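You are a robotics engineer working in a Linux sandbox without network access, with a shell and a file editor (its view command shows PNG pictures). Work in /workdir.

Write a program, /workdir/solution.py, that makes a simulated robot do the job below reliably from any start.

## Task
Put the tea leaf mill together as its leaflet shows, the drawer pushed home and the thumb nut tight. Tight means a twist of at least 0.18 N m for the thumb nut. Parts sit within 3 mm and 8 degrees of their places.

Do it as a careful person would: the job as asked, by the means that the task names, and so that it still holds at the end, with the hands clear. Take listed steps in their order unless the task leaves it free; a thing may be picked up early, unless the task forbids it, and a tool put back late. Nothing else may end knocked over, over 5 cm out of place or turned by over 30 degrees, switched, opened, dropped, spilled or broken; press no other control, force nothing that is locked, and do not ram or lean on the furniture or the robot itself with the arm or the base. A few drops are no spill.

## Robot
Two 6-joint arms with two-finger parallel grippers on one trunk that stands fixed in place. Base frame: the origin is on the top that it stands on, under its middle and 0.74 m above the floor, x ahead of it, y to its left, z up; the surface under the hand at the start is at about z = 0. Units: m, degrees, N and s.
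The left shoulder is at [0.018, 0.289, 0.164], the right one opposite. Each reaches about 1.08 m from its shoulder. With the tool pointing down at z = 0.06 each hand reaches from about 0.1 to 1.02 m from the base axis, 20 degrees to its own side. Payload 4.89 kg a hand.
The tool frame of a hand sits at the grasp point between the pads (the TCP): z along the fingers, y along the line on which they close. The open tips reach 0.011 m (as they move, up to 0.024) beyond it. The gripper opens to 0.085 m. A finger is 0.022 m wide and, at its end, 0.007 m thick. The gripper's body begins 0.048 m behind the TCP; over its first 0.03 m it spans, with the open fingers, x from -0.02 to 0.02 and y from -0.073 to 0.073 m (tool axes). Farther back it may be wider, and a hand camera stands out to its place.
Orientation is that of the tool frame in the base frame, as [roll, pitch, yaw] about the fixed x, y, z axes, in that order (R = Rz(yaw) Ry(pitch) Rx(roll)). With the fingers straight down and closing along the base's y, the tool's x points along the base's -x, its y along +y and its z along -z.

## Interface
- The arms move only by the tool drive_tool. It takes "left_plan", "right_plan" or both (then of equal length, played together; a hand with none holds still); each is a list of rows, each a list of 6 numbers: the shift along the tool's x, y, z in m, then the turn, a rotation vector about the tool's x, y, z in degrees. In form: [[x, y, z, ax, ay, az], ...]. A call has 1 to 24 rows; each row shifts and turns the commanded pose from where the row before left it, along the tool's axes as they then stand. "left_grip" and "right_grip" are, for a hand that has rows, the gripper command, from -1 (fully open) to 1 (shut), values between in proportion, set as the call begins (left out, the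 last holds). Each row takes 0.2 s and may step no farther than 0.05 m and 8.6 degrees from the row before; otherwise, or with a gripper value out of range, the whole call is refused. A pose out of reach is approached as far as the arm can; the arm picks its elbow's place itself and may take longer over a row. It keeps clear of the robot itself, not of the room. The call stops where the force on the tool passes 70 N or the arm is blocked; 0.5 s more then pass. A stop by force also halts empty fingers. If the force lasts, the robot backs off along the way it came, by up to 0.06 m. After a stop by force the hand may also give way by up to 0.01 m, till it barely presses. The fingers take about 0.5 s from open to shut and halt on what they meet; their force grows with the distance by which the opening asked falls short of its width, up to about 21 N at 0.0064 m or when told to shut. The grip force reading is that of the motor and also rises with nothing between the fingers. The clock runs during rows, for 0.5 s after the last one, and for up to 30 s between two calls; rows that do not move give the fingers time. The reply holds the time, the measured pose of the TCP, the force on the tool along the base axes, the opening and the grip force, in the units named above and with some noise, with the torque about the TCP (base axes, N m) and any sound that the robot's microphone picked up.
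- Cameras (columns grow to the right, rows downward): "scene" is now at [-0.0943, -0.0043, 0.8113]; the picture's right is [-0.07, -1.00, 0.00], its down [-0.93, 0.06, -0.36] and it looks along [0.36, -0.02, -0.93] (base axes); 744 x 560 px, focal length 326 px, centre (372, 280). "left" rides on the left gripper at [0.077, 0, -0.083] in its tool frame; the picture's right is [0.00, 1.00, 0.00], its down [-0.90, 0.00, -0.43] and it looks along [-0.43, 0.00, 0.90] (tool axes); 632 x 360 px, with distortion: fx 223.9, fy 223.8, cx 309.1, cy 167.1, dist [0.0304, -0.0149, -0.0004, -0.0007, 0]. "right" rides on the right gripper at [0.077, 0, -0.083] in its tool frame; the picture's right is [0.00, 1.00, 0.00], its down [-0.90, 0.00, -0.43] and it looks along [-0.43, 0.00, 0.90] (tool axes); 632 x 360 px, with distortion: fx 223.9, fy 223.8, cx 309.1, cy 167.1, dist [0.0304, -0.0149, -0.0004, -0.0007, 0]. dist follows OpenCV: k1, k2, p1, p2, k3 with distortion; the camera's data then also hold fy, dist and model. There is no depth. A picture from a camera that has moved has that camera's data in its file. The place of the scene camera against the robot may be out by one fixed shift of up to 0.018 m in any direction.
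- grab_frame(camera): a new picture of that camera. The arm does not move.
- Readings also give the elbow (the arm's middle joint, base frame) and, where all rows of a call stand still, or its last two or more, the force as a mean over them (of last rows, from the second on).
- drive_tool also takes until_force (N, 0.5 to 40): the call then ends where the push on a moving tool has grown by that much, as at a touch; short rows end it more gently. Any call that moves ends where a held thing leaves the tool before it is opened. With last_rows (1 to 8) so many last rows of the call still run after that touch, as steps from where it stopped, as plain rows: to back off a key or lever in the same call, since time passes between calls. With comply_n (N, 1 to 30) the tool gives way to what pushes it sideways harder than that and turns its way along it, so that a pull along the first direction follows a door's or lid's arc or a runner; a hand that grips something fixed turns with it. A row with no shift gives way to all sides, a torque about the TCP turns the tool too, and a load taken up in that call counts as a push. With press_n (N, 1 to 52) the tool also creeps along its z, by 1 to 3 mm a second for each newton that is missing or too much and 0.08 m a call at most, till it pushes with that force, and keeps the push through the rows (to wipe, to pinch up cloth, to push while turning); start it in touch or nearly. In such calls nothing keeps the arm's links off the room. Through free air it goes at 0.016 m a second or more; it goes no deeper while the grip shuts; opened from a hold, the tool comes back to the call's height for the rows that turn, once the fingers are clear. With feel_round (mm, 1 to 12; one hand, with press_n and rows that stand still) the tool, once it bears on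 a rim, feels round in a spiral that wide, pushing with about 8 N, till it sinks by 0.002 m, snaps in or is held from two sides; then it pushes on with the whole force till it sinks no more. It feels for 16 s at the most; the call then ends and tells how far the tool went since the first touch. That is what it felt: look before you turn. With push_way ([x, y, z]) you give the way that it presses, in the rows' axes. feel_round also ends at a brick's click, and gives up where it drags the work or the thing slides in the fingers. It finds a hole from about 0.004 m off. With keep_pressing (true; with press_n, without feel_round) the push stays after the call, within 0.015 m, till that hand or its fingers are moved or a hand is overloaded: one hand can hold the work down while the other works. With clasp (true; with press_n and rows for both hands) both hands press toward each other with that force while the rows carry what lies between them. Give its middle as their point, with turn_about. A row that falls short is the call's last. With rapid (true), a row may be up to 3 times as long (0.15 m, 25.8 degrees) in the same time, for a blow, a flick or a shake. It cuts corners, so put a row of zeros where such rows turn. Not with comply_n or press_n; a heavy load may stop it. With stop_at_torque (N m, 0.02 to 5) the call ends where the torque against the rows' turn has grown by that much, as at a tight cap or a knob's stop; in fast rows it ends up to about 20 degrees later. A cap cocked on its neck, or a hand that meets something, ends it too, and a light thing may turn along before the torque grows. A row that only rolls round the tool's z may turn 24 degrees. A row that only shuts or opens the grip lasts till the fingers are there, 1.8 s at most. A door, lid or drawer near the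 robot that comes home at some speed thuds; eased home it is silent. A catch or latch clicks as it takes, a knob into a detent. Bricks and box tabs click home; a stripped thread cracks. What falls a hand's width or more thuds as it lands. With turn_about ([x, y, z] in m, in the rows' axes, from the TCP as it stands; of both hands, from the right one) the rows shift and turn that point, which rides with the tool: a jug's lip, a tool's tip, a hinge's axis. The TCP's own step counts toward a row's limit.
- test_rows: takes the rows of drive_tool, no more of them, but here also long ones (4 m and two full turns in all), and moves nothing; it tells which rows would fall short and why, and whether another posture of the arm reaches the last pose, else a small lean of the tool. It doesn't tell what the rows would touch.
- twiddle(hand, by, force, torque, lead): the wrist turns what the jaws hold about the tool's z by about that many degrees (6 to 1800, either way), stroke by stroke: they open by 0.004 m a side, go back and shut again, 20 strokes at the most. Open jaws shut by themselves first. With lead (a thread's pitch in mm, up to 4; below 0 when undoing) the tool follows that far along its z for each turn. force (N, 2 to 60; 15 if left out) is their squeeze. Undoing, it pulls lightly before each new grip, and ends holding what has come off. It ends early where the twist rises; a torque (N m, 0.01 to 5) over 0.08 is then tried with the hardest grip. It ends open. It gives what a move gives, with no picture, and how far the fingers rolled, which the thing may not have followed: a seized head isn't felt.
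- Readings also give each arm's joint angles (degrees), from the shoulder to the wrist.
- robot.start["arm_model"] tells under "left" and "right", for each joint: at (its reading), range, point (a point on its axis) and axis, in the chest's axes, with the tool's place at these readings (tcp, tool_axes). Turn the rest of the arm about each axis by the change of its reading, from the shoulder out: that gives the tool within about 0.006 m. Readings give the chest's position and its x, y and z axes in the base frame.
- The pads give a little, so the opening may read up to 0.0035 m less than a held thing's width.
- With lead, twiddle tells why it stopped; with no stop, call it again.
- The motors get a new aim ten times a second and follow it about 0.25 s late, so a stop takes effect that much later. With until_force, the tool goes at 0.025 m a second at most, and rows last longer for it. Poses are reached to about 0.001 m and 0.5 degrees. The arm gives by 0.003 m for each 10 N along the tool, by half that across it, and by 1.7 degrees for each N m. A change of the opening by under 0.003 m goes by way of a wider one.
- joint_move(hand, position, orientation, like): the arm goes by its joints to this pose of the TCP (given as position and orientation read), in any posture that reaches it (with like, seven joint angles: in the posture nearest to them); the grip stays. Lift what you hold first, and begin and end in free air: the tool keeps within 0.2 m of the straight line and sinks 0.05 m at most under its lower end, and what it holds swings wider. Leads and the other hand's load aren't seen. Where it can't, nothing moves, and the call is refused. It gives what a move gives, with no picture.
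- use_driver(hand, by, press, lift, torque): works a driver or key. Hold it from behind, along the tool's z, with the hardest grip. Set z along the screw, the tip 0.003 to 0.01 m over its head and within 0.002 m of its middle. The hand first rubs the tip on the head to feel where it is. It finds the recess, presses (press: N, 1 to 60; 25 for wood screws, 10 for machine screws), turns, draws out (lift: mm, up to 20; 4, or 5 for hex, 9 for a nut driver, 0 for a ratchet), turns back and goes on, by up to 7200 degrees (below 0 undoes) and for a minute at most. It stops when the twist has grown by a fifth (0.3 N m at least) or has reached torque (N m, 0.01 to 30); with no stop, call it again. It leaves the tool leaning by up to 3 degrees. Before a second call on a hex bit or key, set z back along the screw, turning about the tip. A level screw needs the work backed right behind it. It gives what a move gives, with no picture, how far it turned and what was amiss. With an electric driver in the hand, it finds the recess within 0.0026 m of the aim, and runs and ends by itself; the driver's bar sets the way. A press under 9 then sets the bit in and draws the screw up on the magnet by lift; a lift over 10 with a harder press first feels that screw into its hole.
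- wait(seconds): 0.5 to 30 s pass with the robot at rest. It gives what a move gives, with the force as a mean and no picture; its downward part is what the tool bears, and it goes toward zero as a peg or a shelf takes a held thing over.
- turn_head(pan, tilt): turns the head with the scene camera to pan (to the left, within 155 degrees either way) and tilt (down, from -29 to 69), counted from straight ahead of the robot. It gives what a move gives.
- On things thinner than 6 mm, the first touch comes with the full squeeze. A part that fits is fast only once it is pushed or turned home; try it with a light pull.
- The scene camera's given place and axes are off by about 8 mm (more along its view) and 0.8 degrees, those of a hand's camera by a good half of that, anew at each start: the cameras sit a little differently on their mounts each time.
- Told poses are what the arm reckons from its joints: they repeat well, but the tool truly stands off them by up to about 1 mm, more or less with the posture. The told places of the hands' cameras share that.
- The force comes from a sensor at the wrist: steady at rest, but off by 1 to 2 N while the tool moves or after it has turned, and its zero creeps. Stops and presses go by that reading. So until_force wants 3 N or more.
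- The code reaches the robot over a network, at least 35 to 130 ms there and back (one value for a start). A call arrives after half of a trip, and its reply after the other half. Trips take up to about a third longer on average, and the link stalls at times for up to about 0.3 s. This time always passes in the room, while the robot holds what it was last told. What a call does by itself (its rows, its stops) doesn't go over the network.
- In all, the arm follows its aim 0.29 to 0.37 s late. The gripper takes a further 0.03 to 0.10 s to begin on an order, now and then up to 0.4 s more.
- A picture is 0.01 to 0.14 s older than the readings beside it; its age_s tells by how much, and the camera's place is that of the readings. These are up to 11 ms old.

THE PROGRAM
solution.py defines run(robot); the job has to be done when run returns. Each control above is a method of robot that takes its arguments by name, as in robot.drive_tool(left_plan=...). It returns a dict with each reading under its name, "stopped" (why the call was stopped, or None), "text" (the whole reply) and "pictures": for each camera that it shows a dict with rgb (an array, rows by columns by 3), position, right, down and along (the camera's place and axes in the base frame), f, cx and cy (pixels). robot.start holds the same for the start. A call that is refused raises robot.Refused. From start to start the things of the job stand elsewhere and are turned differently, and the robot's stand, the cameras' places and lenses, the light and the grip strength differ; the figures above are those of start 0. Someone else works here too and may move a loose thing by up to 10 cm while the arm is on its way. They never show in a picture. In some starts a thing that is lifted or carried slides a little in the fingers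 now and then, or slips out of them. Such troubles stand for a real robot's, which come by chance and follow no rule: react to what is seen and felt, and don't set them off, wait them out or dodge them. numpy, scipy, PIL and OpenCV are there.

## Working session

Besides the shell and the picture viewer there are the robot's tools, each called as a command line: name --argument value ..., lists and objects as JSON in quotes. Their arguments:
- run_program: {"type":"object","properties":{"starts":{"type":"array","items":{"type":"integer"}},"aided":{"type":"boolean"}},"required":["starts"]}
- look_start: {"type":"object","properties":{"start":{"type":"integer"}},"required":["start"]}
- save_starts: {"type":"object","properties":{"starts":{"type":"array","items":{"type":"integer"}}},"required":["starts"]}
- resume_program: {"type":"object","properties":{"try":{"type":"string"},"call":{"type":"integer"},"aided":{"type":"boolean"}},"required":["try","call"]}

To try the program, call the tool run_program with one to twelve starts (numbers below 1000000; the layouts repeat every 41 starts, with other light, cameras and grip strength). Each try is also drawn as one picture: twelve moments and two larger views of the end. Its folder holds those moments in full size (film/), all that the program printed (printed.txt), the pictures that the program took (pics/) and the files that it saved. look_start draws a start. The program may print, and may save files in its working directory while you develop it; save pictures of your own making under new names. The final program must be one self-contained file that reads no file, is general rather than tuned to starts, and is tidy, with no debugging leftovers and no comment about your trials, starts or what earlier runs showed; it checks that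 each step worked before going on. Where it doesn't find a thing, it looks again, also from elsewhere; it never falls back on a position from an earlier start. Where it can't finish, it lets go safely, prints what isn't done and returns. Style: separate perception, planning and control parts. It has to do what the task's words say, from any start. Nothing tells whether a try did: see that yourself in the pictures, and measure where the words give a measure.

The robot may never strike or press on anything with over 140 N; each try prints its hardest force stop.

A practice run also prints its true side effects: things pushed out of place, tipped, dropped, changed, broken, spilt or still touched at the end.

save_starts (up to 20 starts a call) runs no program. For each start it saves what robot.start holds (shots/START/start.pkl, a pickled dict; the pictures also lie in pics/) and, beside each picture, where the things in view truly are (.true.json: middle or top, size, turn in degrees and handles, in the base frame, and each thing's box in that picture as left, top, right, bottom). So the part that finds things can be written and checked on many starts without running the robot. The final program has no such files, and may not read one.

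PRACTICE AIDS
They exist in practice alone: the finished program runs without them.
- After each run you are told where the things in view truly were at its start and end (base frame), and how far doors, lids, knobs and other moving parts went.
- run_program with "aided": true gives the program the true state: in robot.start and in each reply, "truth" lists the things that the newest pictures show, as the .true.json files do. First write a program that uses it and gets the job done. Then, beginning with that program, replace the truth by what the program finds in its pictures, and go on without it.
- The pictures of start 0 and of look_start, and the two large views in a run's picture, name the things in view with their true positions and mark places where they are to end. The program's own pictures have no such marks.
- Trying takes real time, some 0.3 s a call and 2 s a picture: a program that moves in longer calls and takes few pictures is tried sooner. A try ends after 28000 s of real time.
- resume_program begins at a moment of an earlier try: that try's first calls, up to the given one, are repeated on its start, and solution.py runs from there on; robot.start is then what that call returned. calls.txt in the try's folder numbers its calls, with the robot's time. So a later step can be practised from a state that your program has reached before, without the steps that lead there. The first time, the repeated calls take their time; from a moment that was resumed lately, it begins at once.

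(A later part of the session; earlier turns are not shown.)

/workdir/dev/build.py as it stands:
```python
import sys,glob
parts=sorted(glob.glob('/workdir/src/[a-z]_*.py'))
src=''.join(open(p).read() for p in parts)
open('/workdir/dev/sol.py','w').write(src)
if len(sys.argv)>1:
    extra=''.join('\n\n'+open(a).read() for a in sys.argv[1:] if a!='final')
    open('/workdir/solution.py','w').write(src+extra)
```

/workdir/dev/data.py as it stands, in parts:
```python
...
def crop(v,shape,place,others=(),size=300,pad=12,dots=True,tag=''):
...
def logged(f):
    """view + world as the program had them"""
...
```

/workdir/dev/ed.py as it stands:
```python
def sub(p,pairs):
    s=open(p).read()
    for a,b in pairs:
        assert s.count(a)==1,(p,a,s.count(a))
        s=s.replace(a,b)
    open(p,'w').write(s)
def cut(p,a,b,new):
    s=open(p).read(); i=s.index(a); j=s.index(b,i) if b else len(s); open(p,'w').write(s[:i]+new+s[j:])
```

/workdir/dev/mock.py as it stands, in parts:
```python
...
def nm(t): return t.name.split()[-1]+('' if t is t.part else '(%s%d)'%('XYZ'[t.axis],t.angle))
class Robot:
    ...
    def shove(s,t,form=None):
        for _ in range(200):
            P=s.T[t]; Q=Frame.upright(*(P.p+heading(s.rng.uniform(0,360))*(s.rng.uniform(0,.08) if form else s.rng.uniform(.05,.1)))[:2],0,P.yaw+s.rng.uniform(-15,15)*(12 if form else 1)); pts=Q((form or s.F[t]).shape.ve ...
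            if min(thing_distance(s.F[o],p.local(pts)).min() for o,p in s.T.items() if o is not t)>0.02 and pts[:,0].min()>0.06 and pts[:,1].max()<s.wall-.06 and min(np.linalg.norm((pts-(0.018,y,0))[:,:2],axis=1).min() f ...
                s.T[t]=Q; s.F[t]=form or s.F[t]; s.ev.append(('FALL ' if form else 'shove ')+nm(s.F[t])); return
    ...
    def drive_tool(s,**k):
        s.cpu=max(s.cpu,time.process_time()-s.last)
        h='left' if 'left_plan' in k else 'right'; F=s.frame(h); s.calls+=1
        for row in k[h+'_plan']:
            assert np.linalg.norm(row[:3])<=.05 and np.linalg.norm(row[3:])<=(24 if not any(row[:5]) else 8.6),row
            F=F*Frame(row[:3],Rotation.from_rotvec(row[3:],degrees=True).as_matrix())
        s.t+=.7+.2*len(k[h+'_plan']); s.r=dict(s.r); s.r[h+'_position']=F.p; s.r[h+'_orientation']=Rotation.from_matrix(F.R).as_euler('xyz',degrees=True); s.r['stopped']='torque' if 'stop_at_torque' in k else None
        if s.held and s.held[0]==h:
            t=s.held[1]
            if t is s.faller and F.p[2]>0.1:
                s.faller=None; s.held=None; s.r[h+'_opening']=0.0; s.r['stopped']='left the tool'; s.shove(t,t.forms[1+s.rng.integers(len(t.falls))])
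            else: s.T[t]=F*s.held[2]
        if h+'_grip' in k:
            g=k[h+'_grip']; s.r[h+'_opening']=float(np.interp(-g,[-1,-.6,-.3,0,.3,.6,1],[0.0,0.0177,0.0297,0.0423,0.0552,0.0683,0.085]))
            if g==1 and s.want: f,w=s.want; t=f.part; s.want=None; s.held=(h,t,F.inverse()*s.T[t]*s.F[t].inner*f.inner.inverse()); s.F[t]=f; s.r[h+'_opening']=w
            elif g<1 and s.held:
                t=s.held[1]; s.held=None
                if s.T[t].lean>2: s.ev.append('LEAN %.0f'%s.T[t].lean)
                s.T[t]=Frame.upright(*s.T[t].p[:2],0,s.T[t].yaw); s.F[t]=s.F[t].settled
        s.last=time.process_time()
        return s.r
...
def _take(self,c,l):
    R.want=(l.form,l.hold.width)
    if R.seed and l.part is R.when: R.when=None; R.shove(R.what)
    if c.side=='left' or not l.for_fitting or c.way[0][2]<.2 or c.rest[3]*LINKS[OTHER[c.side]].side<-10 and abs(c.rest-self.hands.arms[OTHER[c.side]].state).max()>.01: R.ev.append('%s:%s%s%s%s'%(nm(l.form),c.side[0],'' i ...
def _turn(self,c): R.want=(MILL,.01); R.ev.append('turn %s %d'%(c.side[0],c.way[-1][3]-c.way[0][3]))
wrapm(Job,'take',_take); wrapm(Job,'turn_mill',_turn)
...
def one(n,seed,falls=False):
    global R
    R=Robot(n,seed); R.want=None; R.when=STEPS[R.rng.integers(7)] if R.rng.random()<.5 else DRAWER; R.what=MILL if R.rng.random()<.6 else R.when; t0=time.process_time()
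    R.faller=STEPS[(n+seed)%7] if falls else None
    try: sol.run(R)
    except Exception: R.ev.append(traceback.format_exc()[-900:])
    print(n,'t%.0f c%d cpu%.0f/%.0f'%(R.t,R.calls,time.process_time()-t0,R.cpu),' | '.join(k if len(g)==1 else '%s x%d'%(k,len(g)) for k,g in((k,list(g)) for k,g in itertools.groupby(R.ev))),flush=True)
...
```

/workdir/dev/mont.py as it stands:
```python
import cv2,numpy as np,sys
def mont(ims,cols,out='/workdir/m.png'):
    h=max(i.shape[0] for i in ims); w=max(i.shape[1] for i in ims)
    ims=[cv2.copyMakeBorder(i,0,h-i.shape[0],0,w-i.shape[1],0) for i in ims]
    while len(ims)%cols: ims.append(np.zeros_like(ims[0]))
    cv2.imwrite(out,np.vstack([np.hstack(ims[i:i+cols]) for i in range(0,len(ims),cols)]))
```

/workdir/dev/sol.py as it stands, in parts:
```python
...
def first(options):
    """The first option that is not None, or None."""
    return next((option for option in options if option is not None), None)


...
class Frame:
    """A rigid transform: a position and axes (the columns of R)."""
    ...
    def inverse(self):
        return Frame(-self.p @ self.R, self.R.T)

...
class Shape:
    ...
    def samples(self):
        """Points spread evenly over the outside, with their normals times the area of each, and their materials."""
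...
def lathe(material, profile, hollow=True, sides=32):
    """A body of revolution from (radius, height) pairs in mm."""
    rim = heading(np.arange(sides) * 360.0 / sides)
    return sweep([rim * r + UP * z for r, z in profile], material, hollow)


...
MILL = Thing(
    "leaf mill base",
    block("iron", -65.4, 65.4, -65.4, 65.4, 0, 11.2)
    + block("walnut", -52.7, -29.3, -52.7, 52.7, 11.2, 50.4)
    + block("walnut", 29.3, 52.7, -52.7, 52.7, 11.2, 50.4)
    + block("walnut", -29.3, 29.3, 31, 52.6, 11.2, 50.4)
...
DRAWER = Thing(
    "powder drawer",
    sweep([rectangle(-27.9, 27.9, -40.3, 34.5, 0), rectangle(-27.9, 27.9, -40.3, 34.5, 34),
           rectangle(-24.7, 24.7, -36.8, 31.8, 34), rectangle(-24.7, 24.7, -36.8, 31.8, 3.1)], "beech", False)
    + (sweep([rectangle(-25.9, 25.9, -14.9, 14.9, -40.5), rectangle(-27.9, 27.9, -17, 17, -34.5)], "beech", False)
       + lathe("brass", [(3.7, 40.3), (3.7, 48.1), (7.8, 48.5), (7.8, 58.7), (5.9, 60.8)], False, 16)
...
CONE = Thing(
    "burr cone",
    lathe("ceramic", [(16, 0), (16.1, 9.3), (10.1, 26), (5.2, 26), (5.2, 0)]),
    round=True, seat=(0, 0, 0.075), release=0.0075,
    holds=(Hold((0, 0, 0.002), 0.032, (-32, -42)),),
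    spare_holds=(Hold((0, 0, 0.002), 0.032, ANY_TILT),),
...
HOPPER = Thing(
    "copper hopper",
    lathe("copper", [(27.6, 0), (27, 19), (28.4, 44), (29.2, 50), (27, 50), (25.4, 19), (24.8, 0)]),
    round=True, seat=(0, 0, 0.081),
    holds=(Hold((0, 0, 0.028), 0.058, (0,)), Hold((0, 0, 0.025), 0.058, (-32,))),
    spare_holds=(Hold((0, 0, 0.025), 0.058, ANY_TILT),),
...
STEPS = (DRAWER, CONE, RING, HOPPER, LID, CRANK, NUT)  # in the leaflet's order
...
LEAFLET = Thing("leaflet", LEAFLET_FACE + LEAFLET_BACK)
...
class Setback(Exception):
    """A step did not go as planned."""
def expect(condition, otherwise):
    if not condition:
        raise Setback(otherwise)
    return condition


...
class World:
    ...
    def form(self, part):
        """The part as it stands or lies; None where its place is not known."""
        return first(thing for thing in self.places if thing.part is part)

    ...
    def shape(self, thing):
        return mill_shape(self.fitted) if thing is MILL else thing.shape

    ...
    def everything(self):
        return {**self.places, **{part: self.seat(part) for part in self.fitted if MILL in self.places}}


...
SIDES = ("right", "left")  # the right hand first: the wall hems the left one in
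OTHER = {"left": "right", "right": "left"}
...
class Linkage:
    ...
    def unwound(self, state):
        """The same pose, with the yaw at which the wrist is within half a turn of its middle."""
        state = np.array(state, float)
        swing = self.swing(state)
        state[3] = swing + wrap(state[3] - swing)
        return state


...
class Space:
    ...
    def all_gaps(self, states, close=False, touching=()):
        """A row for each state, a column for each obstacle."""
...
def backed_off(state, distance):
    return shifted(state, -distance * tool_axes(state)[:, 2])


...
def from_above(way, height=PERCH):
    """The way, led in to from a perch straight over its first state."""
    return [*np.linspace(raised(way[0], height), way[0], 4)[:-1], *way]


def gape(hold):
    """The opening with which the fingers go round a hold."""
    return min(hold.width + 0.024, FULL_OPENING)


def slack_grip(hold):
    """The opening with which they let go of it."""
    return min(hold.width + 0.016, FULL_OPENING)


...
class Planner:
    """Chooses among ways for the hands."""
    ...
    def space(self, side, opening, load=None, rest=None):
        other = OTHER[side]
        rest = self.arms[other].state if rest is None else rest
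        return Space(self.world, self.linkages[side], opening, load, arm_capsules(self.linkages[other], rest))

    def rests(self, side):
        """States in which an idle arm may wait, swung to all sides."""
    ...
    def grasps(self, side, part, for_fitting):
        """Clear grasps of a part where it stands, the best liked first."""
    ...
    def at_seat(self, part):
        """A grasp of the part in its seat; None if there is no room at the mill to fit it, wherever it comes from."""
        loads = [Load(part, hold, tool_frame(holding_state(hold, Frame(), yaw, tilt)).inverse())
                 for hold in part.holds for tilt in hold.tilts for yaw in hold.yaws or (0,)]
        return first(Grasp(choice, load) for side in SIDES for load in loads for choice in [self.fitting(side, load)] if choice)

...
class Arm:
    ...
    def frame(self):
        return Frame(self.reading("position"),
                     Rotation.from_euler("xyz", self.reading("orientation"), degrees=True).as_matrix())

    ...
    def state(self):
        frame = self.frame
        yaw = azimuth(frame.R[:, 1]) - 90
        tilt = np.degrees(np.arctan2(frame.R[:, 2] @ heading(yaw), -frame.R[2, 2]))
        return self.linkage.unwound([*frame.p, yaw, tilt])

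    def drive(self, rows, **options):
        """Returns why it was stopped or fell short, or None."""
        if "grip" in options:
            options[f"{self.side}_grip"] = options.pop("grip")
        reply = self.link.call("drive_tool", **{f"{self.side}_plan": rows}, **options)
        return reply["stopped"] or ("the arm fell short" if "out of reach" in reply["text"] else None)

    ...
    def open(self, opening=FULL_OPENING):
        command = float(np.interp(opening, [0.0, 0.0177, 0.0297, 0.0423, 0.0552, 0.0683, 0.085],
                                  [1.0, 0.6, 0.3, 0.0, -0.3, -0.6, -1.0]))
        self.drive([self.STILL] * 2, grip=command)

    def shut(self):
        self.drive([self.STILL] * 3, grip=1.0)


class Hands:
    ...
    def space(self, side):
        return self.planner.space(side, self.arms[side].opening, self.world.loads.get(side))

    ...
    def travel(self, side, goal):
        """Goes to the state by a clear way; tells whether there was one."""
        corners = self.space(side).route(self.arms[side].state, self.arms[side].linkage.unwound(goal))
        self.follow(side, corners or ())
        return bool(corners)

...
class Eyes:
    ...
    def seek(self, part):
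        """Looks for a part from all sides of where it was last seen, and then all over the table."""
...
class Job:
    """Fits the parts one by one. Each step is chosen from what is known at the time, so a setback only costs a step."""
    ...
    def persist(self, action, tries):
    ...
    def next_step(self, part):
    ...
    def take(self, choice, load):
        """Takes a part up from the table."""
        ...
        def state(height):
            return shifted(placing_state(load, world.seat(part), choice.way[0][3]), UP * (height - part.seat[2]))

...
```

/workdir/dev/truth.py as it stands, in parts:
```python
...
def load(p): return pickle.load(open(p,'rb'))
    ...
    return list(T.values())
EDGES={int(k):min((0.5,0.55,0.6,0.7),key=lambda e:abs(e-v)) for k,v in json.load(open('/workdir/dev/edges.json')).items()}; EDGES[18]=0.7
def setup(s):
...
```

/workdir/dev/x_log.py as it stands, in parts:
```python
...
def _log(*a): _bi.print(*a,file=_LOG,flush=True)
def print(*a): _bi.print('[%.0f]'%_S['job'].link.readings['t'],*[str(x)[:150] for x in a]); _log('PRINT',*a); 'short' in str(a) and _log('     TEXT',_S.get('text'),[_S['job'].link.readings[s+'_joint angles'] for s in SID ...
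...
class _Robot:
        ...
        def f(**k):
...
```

```bash
cd /workdir && cat > /tmp/p3.py <<'EOF'
import sys; sys.path.insert(0,'/workdir/dev')
from ed import *
sub('dev/mock.py',[
("if g==1 and s.want: f,w=s.want; t=f.part; s.want=None; s.held=(h,t,F.inverse()*s.T[t]*s.F[t].inner*f.inner.inverse()); s.F[t]=f; s.r[h+'_opening']=w",
 "if g==1 and s.want:\n                f,w,taken=s.want; t=f.part; s.want=None; H=F.inverse()*s.T[t]*s.F[t].inner*f.inner.inverse()\n                s.held=(h,t,taken if s.F[t].round else H); s.F[t]=f; s.r[h+'_opening']=w"),
("R.want=(l.form,l.hold.width)","R.want=(l.form,l.hold.width,l.taken)"),
("R.want=(MILL,.01);","R.want=(MILL,.01,None);"),
("pts=Q((form or s.F[t]).shape.vertices)","pts=Q(np.vstack([(form or s.F[t]).shape.vertices,(form or s.F[t]).shape.samples[0]]))"),
("if o is not t)>0.02 and","if o is not t)>0.01 and"),
])
EOF
python3 /tmp/p3.py; cat > dev/m_dbg.py <<'EOF'
import mock,sol,sys
from mock import *
def why(self,form):
    W=self.world; part=form.part; print(nm(form),'at',W.places[form].p,W.places[form].yaw,'mill',W.places[MILL].p,W.places[MILL].yaw,'wall',W.wall,'leaflet',W.places[LEAFLET].p,[(nm(t),p.p[:2].round(2).tolist()) for t,p in W.places.items()])
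    names=['slack','wall','mast','other','base','shoulder','upper','bulge','fore','table','links']+[t.name for t in W.everything() if t.part is not part]
    for side in SIDES:
      for turn in (True,False):
        best=[]
        def approach(side,options):
            for g,l in options:
                g=self.linkages[side].unwound(g); way=np.array(from_above([backed_off(g,b) for b in(.07,.045,.02,0)],.14))
                G=max((self.space(side,gape(l.hold),None,rest).all_gaps(way,True,(part,)).min(0) for rest in self.rests(OTHER[side])),key=lambda G:G.min()); best.append((G.min(),names[G.argmin()],int(g[4]),int(g[3]),l.hold.width))
        self.approach=approach
        list((self.grasps if form is part else self.pinches)(side,form,turn))
        print(side,'direct' if turn else 'fetch',[(round(float(b[0])*1000,1),*b[1:]) for b in sorted(best)[::-1][:6]])
    print('at_seat',bool(self.at_seat(part))); raise SystemExit
_r=Planner.relay
def relay(self,part): return _r(self,part) or why(self,part)
Planner.relay=relay
try: one(int(sys.argv[2]),int(sys.argv[1].rstrip('f')),sys.argv[1][-1]=='f')
except SystemExit: pass
EOF
export OMP_NUM_THREADS=1 && (timeout 560 python3 dev/mock.py 2f even > /tmp/a.txt 2>&1 & timeout 560 python3 dev/mock.py 2f odd > /tmp/b.txt 2>&1; wait); cat /tmp/a.txt /tmp/b.txt | sed 's/^\([0-9]* t[0-9]* c[0-9]* cpu[0-9/]*\).*FALL/\1 FALL/; s/!left the tool | //' | cut -c1-250
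```

```text
0 t455 c176 cpu13/1 FALL ring(X90) | seek ring | ring:r relay t35 low rest-30
2 t456 c174 cpu8/1 FALL lid(X90) | seek lid | lid:r relay t43
4 t550 c209 cpu12/1 FALL nut(X180) | seek nut | nut(X80):r relay t35 | nut:r relay t35
6 t497 c184 cpu12/2 FALL cone(X110) | seek cone | cone(X20):r relay t35 | nut:r relay t-32
8 t520 c193 cpu10/2 FALL hopper(X180) | seek hopper | hopper(X80):r relay t35 | hopper:r relay t35
10 t503 c190 cpu13/2 turn r 25 | shove drawer | drawer:r relay t-32 | !the powder drawer has moved | drawer:r relay t-32 | lid:r relay t-50 | crank:l | seek crank | crank:l
12 t510 c190 cpu12/1 FALL drawer(Y90) | seek drawer | turn r -25 | drawer:r relay t35 | nut:r relay t-50
14 t566 c204 cpu13/1 FALL ring(X90) | seek ring | ring(X15):r relay t27 low rest-30 | nut:r relay t-32
16 t603 c214 cpu13/1 FALL lid(X90) | seek lid | lid(X90):r relay t0 | lid:r relay t35 | nut:r relay t-50
18 t562 c203 cpu27/16 FALL nut(X90) | seek nut | nut:r relay t35
20 t670 c237 cpu34/13 FALL cone(X180) | seek cone | cone(X80):r relay t35 | cone(X110):r relay t0 | cone(X20):r relay t35
22 t554 c206 cpu18/7 FALL hopper(X180) | seek hopper | hopper(X80):r relay t35 | hopper:l relay t35 low
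24 t552 c198 cpu13/1 FALL crank(X90) | seek crank | crank:l relay t35 low rest30
26 t133 c45 cpu42/1 FALL drawer(Y90) | seek drawer | drawer:r relay t-55 rest-30 | !there is no clear way x6 | !Not done: powder drawer, burr cone, burr ring, copper hopper, hopper lid, mill crank, thumb nut
28 t548 c203 cpu53/41 FALL ring(X90) | seek ring | ring:r relay t-55 | nut:l low rest30
30 t527 c189 cpu12/2 FALL lid(X180) | seek lid | lid(X80):r relay t35 | lid:r relay t35 | crank:l | shove nut | !the thumb nut has moved
32 t551 c207 cpu21/6 FALL nut(X90) | seek nut | nut:l relay t35 low rest30
34 t658 c241 cpu79/43 FALL cone(X110) | seek cone | cone(X110):l relay t0 | cone(X20):r relay t27 | crank:l low rest30 | nut:r relay t-32
36 t616 c224 cpu56/41 FALL hopper(X180) | seek hopper | hopper(X80):r relay t35 rest-30 | hopper(X15):r relay t-32 rest-30 | crank:r relay t0 rest-30 | nut:r relay t-50 rest-30
38 t530 c188 cpu8/1 FALL crank(Y-162) | seek crank | crank(Y-162):r relay t0 | crank(Y-62):r relay t35
1 t554 c191 cpu11/1 FALL hopper(X180) | seek hopper | hopper(X80):r relay t35 | hopper:r relay t35 | nut:l low rest30
3 t605 c216 cpu14/4 FALL crank(X90) | seek crank | crank(X90):r relay t0 | crank:r relay t-55
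5 t609 c209 cpu15/2 FALL drawer(X-180) | seek drawer | drawer(X-180):r relay t0 | drawer(X-90):r relay t27 | drawer:r relay t35 | lid:l low
7 t474 c176 cpu11/1 FALL ring(X90) | seek ring | ring:r relay t35
9 t641 c229 cpu22/6 FALL lid(X180) | seek lid | lid(X80):r relay t35 | lid:r relay t35 | nut:r relay t-50
11 t492 c176 cpu8/1 FALL nut(X90) | seek nut | nut:l relay t35
13 t677 c232 cpu20/5 FALL cone(X180) | seek cone | cone(X80):r relay t43 | cone(X110):r relay t0 | cone(X20):l relay t27
15 t574 c204 cpu21/10 FALL hopper(X180) | seek hopper | hopper(X80):r relay t-65 | hopper:r relay t35
17 t416 c155 cpu6/1 FALL crank(X-90) | seek crank | crank:r relay t27
19 t517 c198 cpu10/1 FALL drawer(X-90) | seek drawer | turn r -25 | drawer:r relay t35 low rest-30 | lid:r relay t-50
21 t595 c211 cpu16/2 FALL ring(X90) | seek ring | ring(X90):l relay t-32 | ring:r relay t27
23 t534 c192 cpu10/1 FALL lid(X90) | seek lid | lid:r relay t35 | crank:r relay t-32
25 t590 c220 cpu12/3 FALL nut(X180) | seek nut | nut(X80):r relay t-65 | nut:r relay t35
27 t667 c235 cpu29/10 FALL cone(X110) | seek cone | seek base | cone(X110):r relay t0 low rest-30 | cone(X20):r relay t35 | nut:r relay t-32
29 t570 c202 cpu10/1 FALL hopper(X90) | seek hopper | hopper(X90):r relay t-50 | hopper(X15):r relay t-32 | nut:l
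31 t513 c178 cpu8/1 FALL crank(Y-162) | seek crank | crank(Y-62):r relay t35 | nut:l
33 t473 c175 cpu10/1 FALL drawer(Y90) | seek drawer | drawer:r relay t35 | nut:l low rest30
35 t503 c180 cpu8/1 FALL ring(X90) | seek ring | ring(X15):r relay t27 | crank:l low
37 t516 c186 cpu11/1 FALL lid(X90) | seek lid | lid:r relay t-55
39 t473 c183 cpu12/1 FALL nut(X90) | seek nut | nut:r relay t-55
```

```bash
cd /workdir && grep -l "left the tool\|leaves the tool\|no longer" runs/*/log.txt; grep -h -o "stopped in row [0-9]* ([a-z]* hand): [a-zA-Z ]*" runs/0[123]*/log.txt | sed 's/row [0-9]*/row/' | sort | uniq -c
```

```text
runs/018_start17/log.txt
runs/018_start8/log.txt
runs/019_start13/log.txt
runs/019_start8/log.txt
runs/030_start7/log.txt
runs/030_start9/log.txt
      2 stopped in row (left hand): it sank and bears again
      9 stopped in row (left hand): the force on the tool changed by as much as was asked
     28 stopped in row (left hand): the torque grew by the amount asked
     10 stopped in row (right hand): it sank and bears again
     93 stopped in row (right hand): the force on the tool changed by as much as was asked
     16 stopped in row (right hand): the held thing left the tool
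     38 stopped in row (right hand): the torque grew by the amount asked
```

```bash
cd /workdir && for r in $(grep -l "left the tool" runs/*/log.txt); do echo "== $r"; grep -B3 -A4 "left the tool" $r | grep -v "shown:\|picture\|TEXT" | sed 's/ M \[[^]]*\]//; s/drive_tool //' | cut -c1-230; done | head -150
```

```text
== runs/018_start17/log.txt
  #158 t324.4 r 4 rows  [388.6, 13.3, 56.7, 149.9, -31.9] F [0.3, -0.7, -0.8] o 0.0572  
  #159 t326.1 r 5 rows  [361.3, 29.4, 107.3, 150.0, -32.1] F [0.5, -0.9, -0.8] o 0.0572  
  #160 t328.9 r 6 rows  [356.9, 31.5, 225.4, 150.0, -31.9] F [-0.1, -0.8, -0.5] o 0.0 stopped in row 6 (right hand): the held thing left the tool; the commanded pose is now the measured one {'heard': 'thud', 'stopped in row 6 (rig
PRINT Setback: stopped in row 6 (right hand): the held thing left the tool; the commanded pose is now the measured one
>> get_clear
>> seek copper hopper
  #161 t331.0 r 6 rows  [396.0, 11.3, 240.7, 118.3, -22.0] F [0.2, 0.5, -0.4] o 0.0  
  #162 t335.1 r 17 rows  [348.2, 11.3, 257.0, 0.3, 1.0] F [5.5, -0.9, 0.3] o 0.0  
--
  #253 t479.2 r 4 rows  [309.0, -222.5, 36.0, 31.5, -0.3] F [0.1, -0.1, -1.1] o 0.02  
  #254 t480.9 r 5 rows  [307.9, -222.5, 96.1, 31.5, -0.1] F [0.2, 0.1, -0.9] o 0.0  
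  #255 t481.7 r 7 rows  [307.9, -222.5, 96.1, 31.5, -0.1] F [0.2, -0.2, 0.1] o 0.0 stopped in row 1 (right hand): the held thing left the tool; the commanded pose is now the measured one {'stopped in row 1 (right hand)': 'the held
PRINT Setback: stopped in row 1 (right hand): the held thing left the tool; the commanded pose is now the measured one
>> get_clear
  #256 t487.2 r 24 rows {'until_force': 12} [308.0, -222.4, 216.2, 31.5, -0.1] F [-0.4, 0.0, -0.7] o 0.0  
  #257 t488.4 r 3 rows {'until_force': 12} [307.7, -222.5, 225.7, 31.5, -0.1] F [1.0, 0.4, 0.5] o 0.0  
>> seek mill crank
--
     load: FIRST s0.99 n114 seen-vs-used [0.4, 0.1, -0.2, -0.0, 1.2, 0.2] change [0.0, 0.0, 0.0, 0.0, 0.0, 0.0] true-used [-1.4, -0.6, 0.0] tilt 0
  #270 t511.4 r 4 rows  [292.0, -226.1, 36.3, 47.8, 0.1] F [0.3, 0.1, -1.4] o 0.02  
  #271 t513.5 r 5 rows  [292.3, -225.8, 95.8, 47.8, 0.2] F [0.4, -0.1, -0.8] o 0.0 stopped in row 5 (right hand): the held thing left the tool; the commanded pose is now the measured one {'stopped in row 5 (right hand)': 'the held
PRINT Setback: stopped in row 5 (right hand): the held thing left the tool; the commanded pose is now the measured one
>> get_clear
  #272 t519.0 r 24 rows {'until_force': 12} [291.5, -225.9, 216.0, 47.8, 0.2] F [-0.4, 0.3, 0.1] o 0.0  
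  #273 t520.2 r 3 rows {'until_force': 12} [292.9, -226.1, 224.6, 47.8, 0.2] F [-0.5, 0.2, 0.5] o 0.0  
>> seek mill crank
== runs/018_start8/log.txt
  #29 t67.8 r 4 rows  [433.2, 36.2, 40.8, -42.3, -31.9] F [-0.4, 0.1, -0.4] o 0.0563  
  #30 t69.5 r 5 rows  [457.0, 14.4, 91.8, -42.3, -31.9] F [-0.4, 0.1, -0.8] o 0.0563  
  #31 t71.9 r 7 rows  [459.2, 11.0, 224.7, -43.0, -32.1] F [-0.3, 0.3, -0.3] o 0.0 stopped in row 7 (right hand): the held thing left the tool; the commanded pose is now the measured one {'heard': 'thud', 'stopped in row 7 (right 
PRINT Setback: stopped in row 7 (right hand): the held thing left the tool; the commanded pose is now the measured one
>> get_clear
>> seek powder drawer
  #32 t74.3 r 8 rows  [366.5, 55.8, 256.1, -0.3, 1.2] F [-2.1, -0.8, -0.8] o 0.0  
== runs/019_start13/log.txt
     load: FIRST s1.00 slip [0.0, 0.0, 0.0] true-used [-0.8, -0.6, -0.0] tilt 0/0
  #223 t506.3 r 11 rows  [292.4, -336.5, 224.1, 44.9, -32.0] F [-0.2, 0.1, -0.7] o 0.0 stopped in row 11 (right hand): the held thing left the tool; the commanded pose is now the measured one {'heard': 'thud', 'stopped in row 11 (
PRINT Setback: stopped in row 11 (right hand): the held thing left the tool; the commanded pose is now the measured one
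>> seek copper hopper
  #224 t508.8 r 8 rows  [272.6, -365.5, 260.0, -0.0, -10.8] F [-0.1, 1.5, -0.8] o 0.0  
== runs/019_start8/log.txt
     load: FIRST s0.90 slip [0.0, 0.0, 0.0] true-used [-1.7, 1.5, -0.0] tilt 0/0
  #28 t66.0 r 12 rows  [460.5, 13.4, 146.2, -42.5, -32.2] F [0.0, 0.8, -0.1] o 0.0 stopped in row 9 (right hand): the held thing left the tool; the commanded pose is now the measured one {'stopped in row 9 (right hand)': 'the held
PRINT Setback: stopped in row 9 (right hand): the held thing left the tool; the commanded pose is now the measured one
  #29 t70.2 r 17 rows {'until_force': 12} [460.4, 12.8, 224.1, -42.5, -32.1] F [0.1, -0.2, -0.8] o 0.0  
>> seek powder drawer
  #30 t72.6 r 8 rows  [367.8, 56.9, 256.0, -0.3, 1.0] F [-1.7, -0.9, -1.2] o 0.0  
== runs/030_start7/log.txt
  #277 t490.5 r 12 rows  [330.4, -418.2, 225.7, 0.3, 0.1] F [-0.4, -0.1, -1.2] o 0.0276  
>> put_on right [289.0, 10.0, 186.0, -104.0, -0.0] score 0.013 thumb nut
  #279 t494.3 r 24 rows  [311.1, -205.5, 225.2, 97.6, -0.3] F [-1.7, -7.8, 0.1] o 0.0 stopped in row 15 (right hand): the held thing left the tool; the commanded pose is now the measured one {'heard': 'thud', 'stopped in row 15 (r
PRINT Setback: stopped in row 15 (right hand): the held thing left the tool; the commanded pose is now the measured one
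>> seek thumb nut
  #281 t498.2 r 14 rows  [284.2, -419.8, 256.5, -0.8, 1.2] F [-0.3, 0.3, -0.2] o 0.0  
== runs/030_start9/log.txt
  #309 t583.9 r 12 rows  [196.5, -172.8, 224.8, 59.9, -0.3] F [0.3, 0.1, -0.3] o 0.0  {'heard': 'thud'}
>> put_on right [203.0, 138.0, 186.0, -88.0, -0.0] score 0.013 thumb nut
  #311 t585.0 r 21 rows  [196.6, -172.4, 224.7, 60.1, -0.3] F [0.3, 0.3, -0.3] o 0.0 stopped in row 1 (right hand): the held thing left the tool; the commanded pose is now the measured one {'stopped in row 1 (right hand)': 'the he
PRINT Setback: stopped in row 1 (right hand): the held thing left the tool; the commanded pose is now the measured one
>> seek thumb nut
  #313 t587.8 r 9 rows  [151.7, -173.4, 256.7, -0.4, 0.8] F [0.3, -1.2, 0.6] o 0.0  
```

```bash
cd /workdir && cat > dev/x_drop.py <<'EOF'
def _run(robot):
    job=Job(robot); w=job.world; rng=np.random.default_rng(int(1e4*abs(robot.start['left_position'][0]))+_SEED)
    def prep():
        while not w.front_known: job.next_step(DRAWER)
    job.persist(prep,3)
    for k in rng.permutation(7):
        part=STEPS[k]
        def drop():
            if not w.form(part): job.eyes.seek(part)
            expect(w.form(part) is part,'fallen already')
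            grasp=expect(first(g for ff in (True,False) for g in job.planner.grasps('right',part,ff)),'no grasp')
            job.take(grasp.choice,grasp.load); arm=job.hands.arms['right']; s=arm.state
            for _ in range(30):
                tilt=rng.uniform(-55,45)
                if abs(tilt-s[4])>30 and job.hands.travel('right',np.r_[s[:2],rng.uniform(.17,.225),s[3],tilt]): break
            arm.open(slack_grip(grasp.load.hold)); arm.shut(); _log('DROPPED',part.name,'tilt change',arm.state[4]-s[4])
        if not job.persist(drop,2): continue
        def recover():
            for _ in range(15):
                if w.form(part) is part and part not in w.tumbled and not w.loads: return
                job.next_step(part)
            raise Setback('no nearer')
        ok=job.persist(recover,4); th=_S['T'][part.name]; print('RESULT',part.name,ok,'tilt',th['tilt'])
        if w.loads: job.persist(job.let_go,2)
_SEED=0
EOF
python3 dev/build.py dev/x_log.py dev/x_drop.py
```

```text
(no output)
```

run_program --starts '[1,5]' --aided true

```text
start 1: the program ran to its end; ended at 1286 s after 694 calls; force stops 0; side effects: wm crank was dropped, not set down; wm hopper was dropped, not set down; wm nut was dropped, not set down; wm cone was dropped, not set down; wm ring was dropped, not set down; picture: runs/031_start1/film.png
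truly, at the start (base frame, m): leaf mill base middle [0.21, -0.137, 0.085], turned 157.0 degrees; powder drawer middle [0.294, 0.113, 0.017], turned 0.0 degrees; burr cone middle [0.423, 0.268, 0.013], turned -176.0 degrees; burr ring middle [0.136, 0.129, 0.01], turned -88.0 degrees; copper hopper middle [0.421, 0.04, 0.025], turned 25.0 degrees; hopper lid middle [0.136, 0.041, 0.011], turned 12.0 degrees; mill crank middle [0.341, -0.308, 0.018], turned -9.0 degrees; thumb nut middle [0.26, -0.308, 0.008], turned -76.0 degrees; leaflet middle [0.582, -0.043, 0.133], turned -93.0 degrees
truly, at the end (base frame, m): leaf mill base middle [0.21, -0.137, 0.085], turned 134.0 degrees; powder drawer middle [0.295, 0.151, 0.017], turned -1.0 degrees; burr cone middle [0.449, 0.218, 0.016], turned -145.0 degrees; burr ring middle [0.23, 0.033, 0.01], turned 172.0 degrees; copper hopper middle [0.202, 0.136, 0.025], turned 176.0 degrees; hopper lid middle [0.134, 0.04, 0.011], turned -2.0 degrees; mill crank middle [0.335, -0.244, 0.018], turned 3.0 degrees; thumb nut middle [0.405, -0.351, 0.008], turned 103.0 degrees; leaflet middle [0.582, -0.043, 0.133], turned -93.0 degrees
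[123] RESULT hopper lid True tilt 0
[291] RESULT mill crank True tilt 0
[368] RESULT burr ring True tilt 180
[448] RESULT powder drawer True tilt 0
[729] RESULT thumb nut True tilt 0
[1020] RESULT copper hopper True tilt 0
[1102] Setback: it is not plain how the burr cone lies
[1168] Setback: it is not plain how the burr cone lies
[1231] Setback: it is not plain how the burr cone lies
[1286] Setback: it is not plain how the burr cone lies
[1286] RESULT burr cone False tilt 90
[1286] end; calls 694 pictures 161 real 1795 s cpu 230 s

start 5: the program ran to its end; ended at 903 s after 455 calls; force stops 0; side effects: wm ring was dropped, not set down; wm cone was dropped, not set down; wm hopper was dropped, not set down; picture: runs/031_start5/film.png
truly, at the start (base frame, m): leaf mill base middle [0.196, -0.114, 0.085], turned 175.0 degrees; powder drawer middle [0.177, 0.114, 0.017], turned 158.0 degrees; burr cone middle [0.406, 0.049, 0.013], turned 16.0 degrees; burr ring middle [0.275, 0.161, 0.01], turned -137.0 degrees; copper hopper middle [0.365, -0.109, 0.025], turned -82.0 degrees; hopper lid middle [0.224, -0.278, 0.011], turned 127.0 degrees; mill crank middle [0.326, 0.035, 0.018], turned 90.0 degrees; thumb nut middle [0.345, -0.307, 0.008], turned 119.0 degrees; leaflet middle [0.559, -0.001, 0.133], turned -92.0 degrees
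truly, at the end (base frame, m): leaf mill base middle [0.196, -0.114, 0.085], turned 175.0 degrees; powder drawer middle [0.228, 0.248, 0.017], turned 160.0 degrees; burr cone middle [0.368, -0.173, 0.013], turned -125.0 degrees; burr ring middle [0.405, 0.156, 0.01], turned -47.0 degrees; copper hopper middle [0.291, -0.101, 0.033], turned -131.0 degrees; hopper lid middle [0.296, -0.277, 0.011], turned 127.0 degrees; mill crank middle [0.32, -0.1, 0.018], turned 88.0 degrees; thumb nut middle [0.301, -0.218, 0.008], turned 95.0 degrees; leaflet middle [0.559, -0.001, 0.133], turned -92.0 degrees
[80] Setback: the fingers missed the thumb nut
[89] Setback: the thumb nut has moved
[172] RESULT mill crank True tilt 0
[250] Setback: it is not plain how the copper hopper lies
[317] Setback: it is not plain how the copper hopper lies
[382] Setback: it is not plain how the copper hopper lies
[451] Setback: it is not plain how the copper hopper lies
[451] RESULT copper hopper False tilt 76
[534] RESULT hopper lid True tilt 0
[621] RESULT powder drawer True tilt 0
[712] RESULT burr ring True tilt 180
[903] RESULT burr cone True tilt 0
[903] end; calls 455 pictures 114 real 1353 s cpu 252 s
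```

```bash
cd /workdir && grep -h ">>\|ATTITUDE\|PRINT\|DROPPED" runs/031_start1/log.txt | cut -c1-200; echo; grep -h ">>\|ATTITUDE\|PRINT\|DROPPED" runs/031_start5/log.txt | cut -c1-200
```

```text
>> survey
>> calibrate right
>> find_front 
>> take right [135.0, 41.0, 38.0, 165.0, 0.0] score 0.013 lid
DROPPED hopper lid tilt change 1.3877787807814457e-17
>> seek hopper lid
>> inspect hopper lid
     ATTITUDE ('lid', [133.7, 40.1, 0.0, 0.0, 0.0, -1.6]) true [0.134, 0.04, 0.011] tilt 0 yaw -2.0
PRINT RESULT hopper lid True tilt 0
>> take right [305.0, -302.0, 26.0, -8.0, 0.0] score 0.015 crank
DROPPED mill crank tilt change 33.30000243692452
>> seek mill crank
>> inspect mill crank
     ATTITUDE ('crank(X-90)', [244.0, -248.4, 0.0, 0.0, 0.0, -41.1]) true [0.272, -0.272, 0.011] tilt 90 yaw -41.0
>> take right [311.0, -281.0, 26.0, 49.0, -55.0] score 0.014 crank
>> park right crank
>> inspect mill crank
     ATTITUDE ('crank', [298.7, -245.9, 0.0, 0.0, 0.0, 3.7]) true [0.335, -0.244, 0.018] tilt 0 yaw 3.0
PRINT RESULT mill crank True tilt 0
>> take right [139.0, 125.0, 32.0, -45.0, -32.0] score 0.015 ring
DROPPED burr ring tilt change 42.70034669321303
>> seek burr ring
>> inspect burr ring
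     ATTITUDE ('ring', [230.0, 33.4, 0.0, 0.0, 0.0, -0.1]) true [0.23, 0.033, 0.01] tilt 180 yaw 172.0
PRINT RESULT burr ring True tilt 180
>> take right [293.0, 103.0, 28.0, -90.0, 0.0] score 0.012 drawer
DROPPED powder drawer tilt change -45.30058492465592
>> seek powder drawer
>> inspect powder drawer
     ATTITUDE ('drawer', [294.4, 161.1, 0.0, 0.0, 0.0, -0.8]) true [0.295, 0.151, 0.017] tilt 0 yaw -1.0
PRINT RESULT powder drawer True tilt 0
>> take right [261.0, -314.0, 29.0, -30.0, -32.0] score 0.015 nut
DROPPED thumb nut tilt change 55.80094714351888
>> seek thumb nut
>> inspect thumb nut
     ATTITUDE ('nut(X180)', [410.1, -402.1, 0.0, 0.0, 0.0, -0.7]) true [0.41, -0.402, 0.008] tilt 180 yaw -172.0
>> turn_mill right [209.0, -138.0, 225.0, -100.0, 0.0] score 0.015
>> find_front
>> take right [402.0, -417.0, 22.0, -120.0, -65.0] score 0.000 nut(X80)
>> park right nut(X80)
>> inspect thumb nut
     ATTITUDE ('nut(X90)', [411.5, -351.7, 0.0, 0.0, 0.0, 1.5]) true [0.412, -0.352, 0.014] tilt 90 yaw -180.0
>> take right [412.0, -373.0, 26.0, -88.0, -55.0] score 0.015 nut
>> park right nut
>> inspect thumb nut
     ATTITUDE ('nut', [404.9, -351.0, 0.0, 0.0, 0.0, 0.2]) true [0.405, -0.351, 0.008] tilt 0 yaw 103.0
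PRINT RESULT thumb nut True tilt 0
>> take right [421.0, 41.0, 47.0, -75.0, 0.0] score 0.015 hopper
DROPPED copper hopper tilt change -52.60022894292246
>> seek copper hopper
>> inspect copper hopper
     ATTITUDE ('hopper(X180)', [441.9, -49.6, 0.0, 0.0, 0.0, -1.8]) true [0.442, -0.05, 0.025] tilt 180 yaw -2.0
>> take right [436.0, -46.0, 31.0, -30.0, 35.0] score 0.015 hopper(X80)
>> park right hopper(X80)
>> inspect copper hopper
     ATTITUDE ('hopper(X90)', [161.0, 133.6, 0.0, 0.0, 0.0, -46.5]) true [0.161, 0.134, 0.029] tilt 90 yaw 134.0
>> calibrate left
>> take left [154.0, 129.0, 39.0, -137.0, -32.0] score -0.008 hopper(X15)
>> park left hopper(X15)
>> inspect copper hopper
     ATTITUDE ('hopper', [202.2, 135.7, 0.0, 0.0, 0.0, 0.2]) true [0.202, 0.136, 0.025] tilt 0 yaw 176.0
PRINT RESULT copper hopper True tilt 0
>> take right [425.0, 258.0, 28.0, -60.0, -32.0] score 0.014 cone
DROPPED burr cone tilt change 65.20229537858283
>> seek burr cone
>> inspect burr cone
     ATTITUDE None true [0.449, 0.218, 0.016] tilt 90 yaw -145.0
PRINT Setback: it is not plain how the burr cone lies
>> seek burr cone
>> inspect burr cone
     ATTITUDE None true [0.449, 0.218, 0.016] tilt 90 yaw -145.0
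PRINT Setback: it is not plain how the burr cone lies
>> seek burr cone
>> inspect burr cone
     ATTITUDE None true [0.449, 0.218, 0.016] tilt 90 yaw -145.0
PRINT Setback: it is not plain how the burr cone lies
>> seek burr cone
>> inspect burr cone
     ATTITUDE None true [0.449, 0.218, 0.016] tilt 90 yaw -145.0
PRINT Setback: it is not plain how the burr cone lies
PRINT RESULT burr cone False tilt 90
PRINT end; calls 694 pictures 161 real 1795 s cpu 230 s

>> survey
>> calibrate right
>> find_front 
>> take right [345.0, -306.0, 29.0, -45.0, 0.0] score 0.015 nut
PRINT Setback: the fingers missed the thumb nut
>> take right [346.0, -307.0, 29.0, -45.0, 0.0] score 0.015 nut
PRINT Setback: the thumb nut has moved
>> take right [324.0, -0.0, 26.0, 89.0, 0.0] score 0.014 crank
DROPPED mill crank tilt change -37.30027474235398
>> seek mill crank
>> inspect mill crank
     ATTITUDE ('crank', [318.3, -136.2, 0.0, 0.0, 0.0, 88.2]) true [0.32, -0.1, 0.018] tilt 0 yaw 88.0
PRINT RESULT mill crank True tilt 0
>> take right [366.0, -109.0, 47.0, -0.0, 0.0] score 0.015 hopper
DROPPED copper hopper tilt change -35.000273891527634
>> seek copper hopper
>> inspect copper hopper
     ATTITUDE None true [0.291, -0.101, 0.033] tilt 76 yaw -131.0
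PRINT Setback: it is not plain how the copper hopper lies
>> seating copper hopper
>> seek copper hopper
>> inspect copper hopper
     ATTITUDE None true [0.291, -0.101, 0.033] tilt 76 yaw -131.0
PRINT Setback: it is not plain how the copper hopper lies
>> seating copper hopper
>> seek copper hopper
>> inspect copper hopper
     ATTITUDE None true [0.291, -0.101, 0.033] tilt 76 yaw -131.0
PRINT Setback: it is not plain how the copper hopper lies
>> seating copper hopper
>> seek copper hopper
>> inspect copper hopper
     ATTITUDE None true [0.291, -0.101, 0.033] tilt 76 yaw -131.0
PRINT Setback: it is not plain how the copper hopper lies
PRINT RESULT copper hopper False tilt 76
>> take right [231.0, -279.0, 40.0, 0.0, -32.0] score 0.015 lid
DROPPED hopper lid tilt change 58.300332209248225
>> seek hopper lid
>> inspect hopper lid
     ATTITUDE ('lid', [295.9, -277.2, 0.0, 0.0, 0.0, 0.9]) true [0.296, -0.277, 0.011] tilt 0 yaw 127.0
PRINT RESULT hopper lid True tilt 0
>> take right [183.0, 133.0, 31.0, 68.0, -32.0] score 0.004 drawer
DROPPED powder drawer tilt change 66.1003405900705
>> seek powder drawer
>> inspect powder drawer
     ATTITUDE ('drawer', [224.1, 239.1, 0.0, 0.0, 0.0, 159.8]) true [0.228, 0.248, 0.017] tilt 0 yaw 160.0
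PRINT RESULT powder drawer True tilt 0
>> take right [281.0, 161.0, 32.0, 0.0, -32.0] score 0.014 ring
DROPPED burr ring tilt change 36.699999999999996
>> seek burr ring
>> inspect burr ring
     ATTITUDE ('ring', [404.8, 156.9, 0.0, 0.0, 0.0, -0.6]) true [0.405, 0.156, 0.01] tilt 180 yaw -47.0
PRINT RESULT burr ring True tilt 180
>> take right [407.0, 41.0, 28.0, -90.0, -32.0] score 0.014 cone
DROPPED burr cone tilt change 31.40058194859578
>> seek burr cone
>> inspect burr cone
     ATTITUDE ('cone(X110)', [408.3, -172.6, 0.0, 0.0, 0.0, -0.0]) true [0.408, -0.173, 0.014] tilt 111 yaw -3.0
>> take right [408.0, -183.0, 25.0, -90.0, -55.0] score 0.007 cone(X20)
>> park right cone(X20)
>> inspect burr cone
     ATTITUDE ('cone', [368.4, -172.3, 0.0, 0.0, 0.0, 0.2]) true [0.368, -0.173, 0.013] tilt 0 yaw -125.0
PRINT RESULT burr cone True tilt 0
PRINT end; calls 455 pictures 114 real 1353 s cpu 252 s
```

```bash
cd /workdir && cat > dev/t_insp.py <<'EOF'
"""crops of the inspect views of a part: t_insp.py part runs..."""
from data import *
import sys
part=[p for p in STEPS if sys.argv[1] in p.name.split()][0]; ims=[]
for run in sys.argv[2:]:
  for f in sorted(glob.glob(run+'/v*.pkl')):
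    v,W=logged(f)
    if part not in v.inview or v.load: continue
    c=np.array(v.raw[part]['centre'])
    if np.linalg.norm(v.frame.p-c)>0.215: continue
    sh=lathe('iron',[(part.radius*1000,-part.radius*600),(part.radius*1000,part.radius*600)],False)
    ims.append(crop(v,sh,Frame(c),dots=False,size=260,pad=4,tag='%s t%d'%(f[-14:-4],v.raw[part]['tilt'])))
print(len(ims)); ims=ims[:24]
while len(ims)%6: ims.append(ims[0]*0)
cv2.imwrite('m.png',np.vstack([np.hstack(ims[i:i+6]) for i in range(0,len(ims),6)]))
EOF
rm -f m.png; python3 dev/t_insp.py ring runs/031_start1 runs/031_start5
```

```text
24
```

View /workdir/m.png

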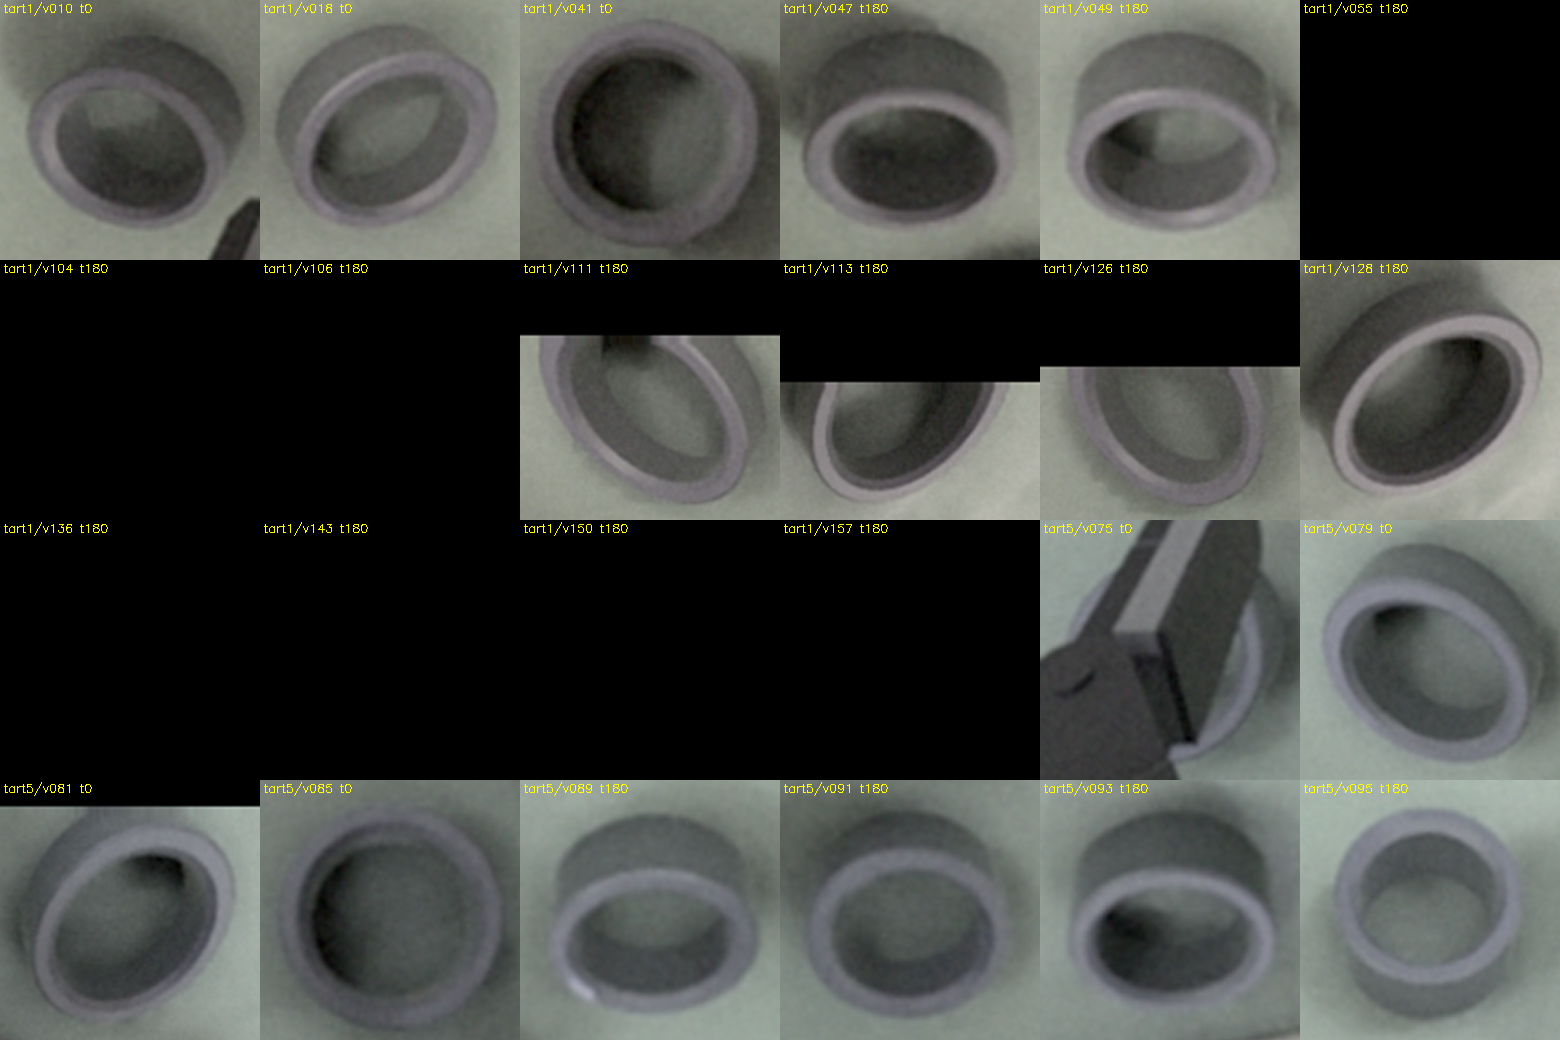

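```bash
cd /workdir && cat > /tmp/v1.py <<'EOF'
import sys; sys.path.insert(0,'/workdir/dev')
from data import *
ims=[]
for run,part,lo in (('runs/031_start1',CONE,80),('runs/031_start5',HOPPER,70)):
  n=0
  for f in sorted(glob.glob(run+'/v*.pkl')):
    d=load(f)
    if d['step']!='inspect': continue
    v,W=logged(f)
    if part not in v.inview or not lo<v.raw[part]['tilt']<100: continue
    c=np.array(v.raw[part]['centre'])
    if np.linalg.norm(v.frame.p-c)>0.28 or n>=4: continue
    r=part.radius*(1000 if part is CONE else 2000)
    sh=lathe('iron',[(r,-r*.6),(r,r*.6)],False); n+=1
    ims.append(crop(v,sh,Frame(c),dots=False,size=360,pad=4,tag='%s t%d'%(f[-14:-4],v.raw[part]['tilt'])))
  while len(ims)%4: ims.append(ims[0]*0)
cv2.imwrite('m.png',np.vstack([np.hstack(ims[i:i+4]) for i in range(0,len(ims),4)]))
EOF
rm -f m.png; python3 /tmp/v1.py
```

```text
(no output)
```

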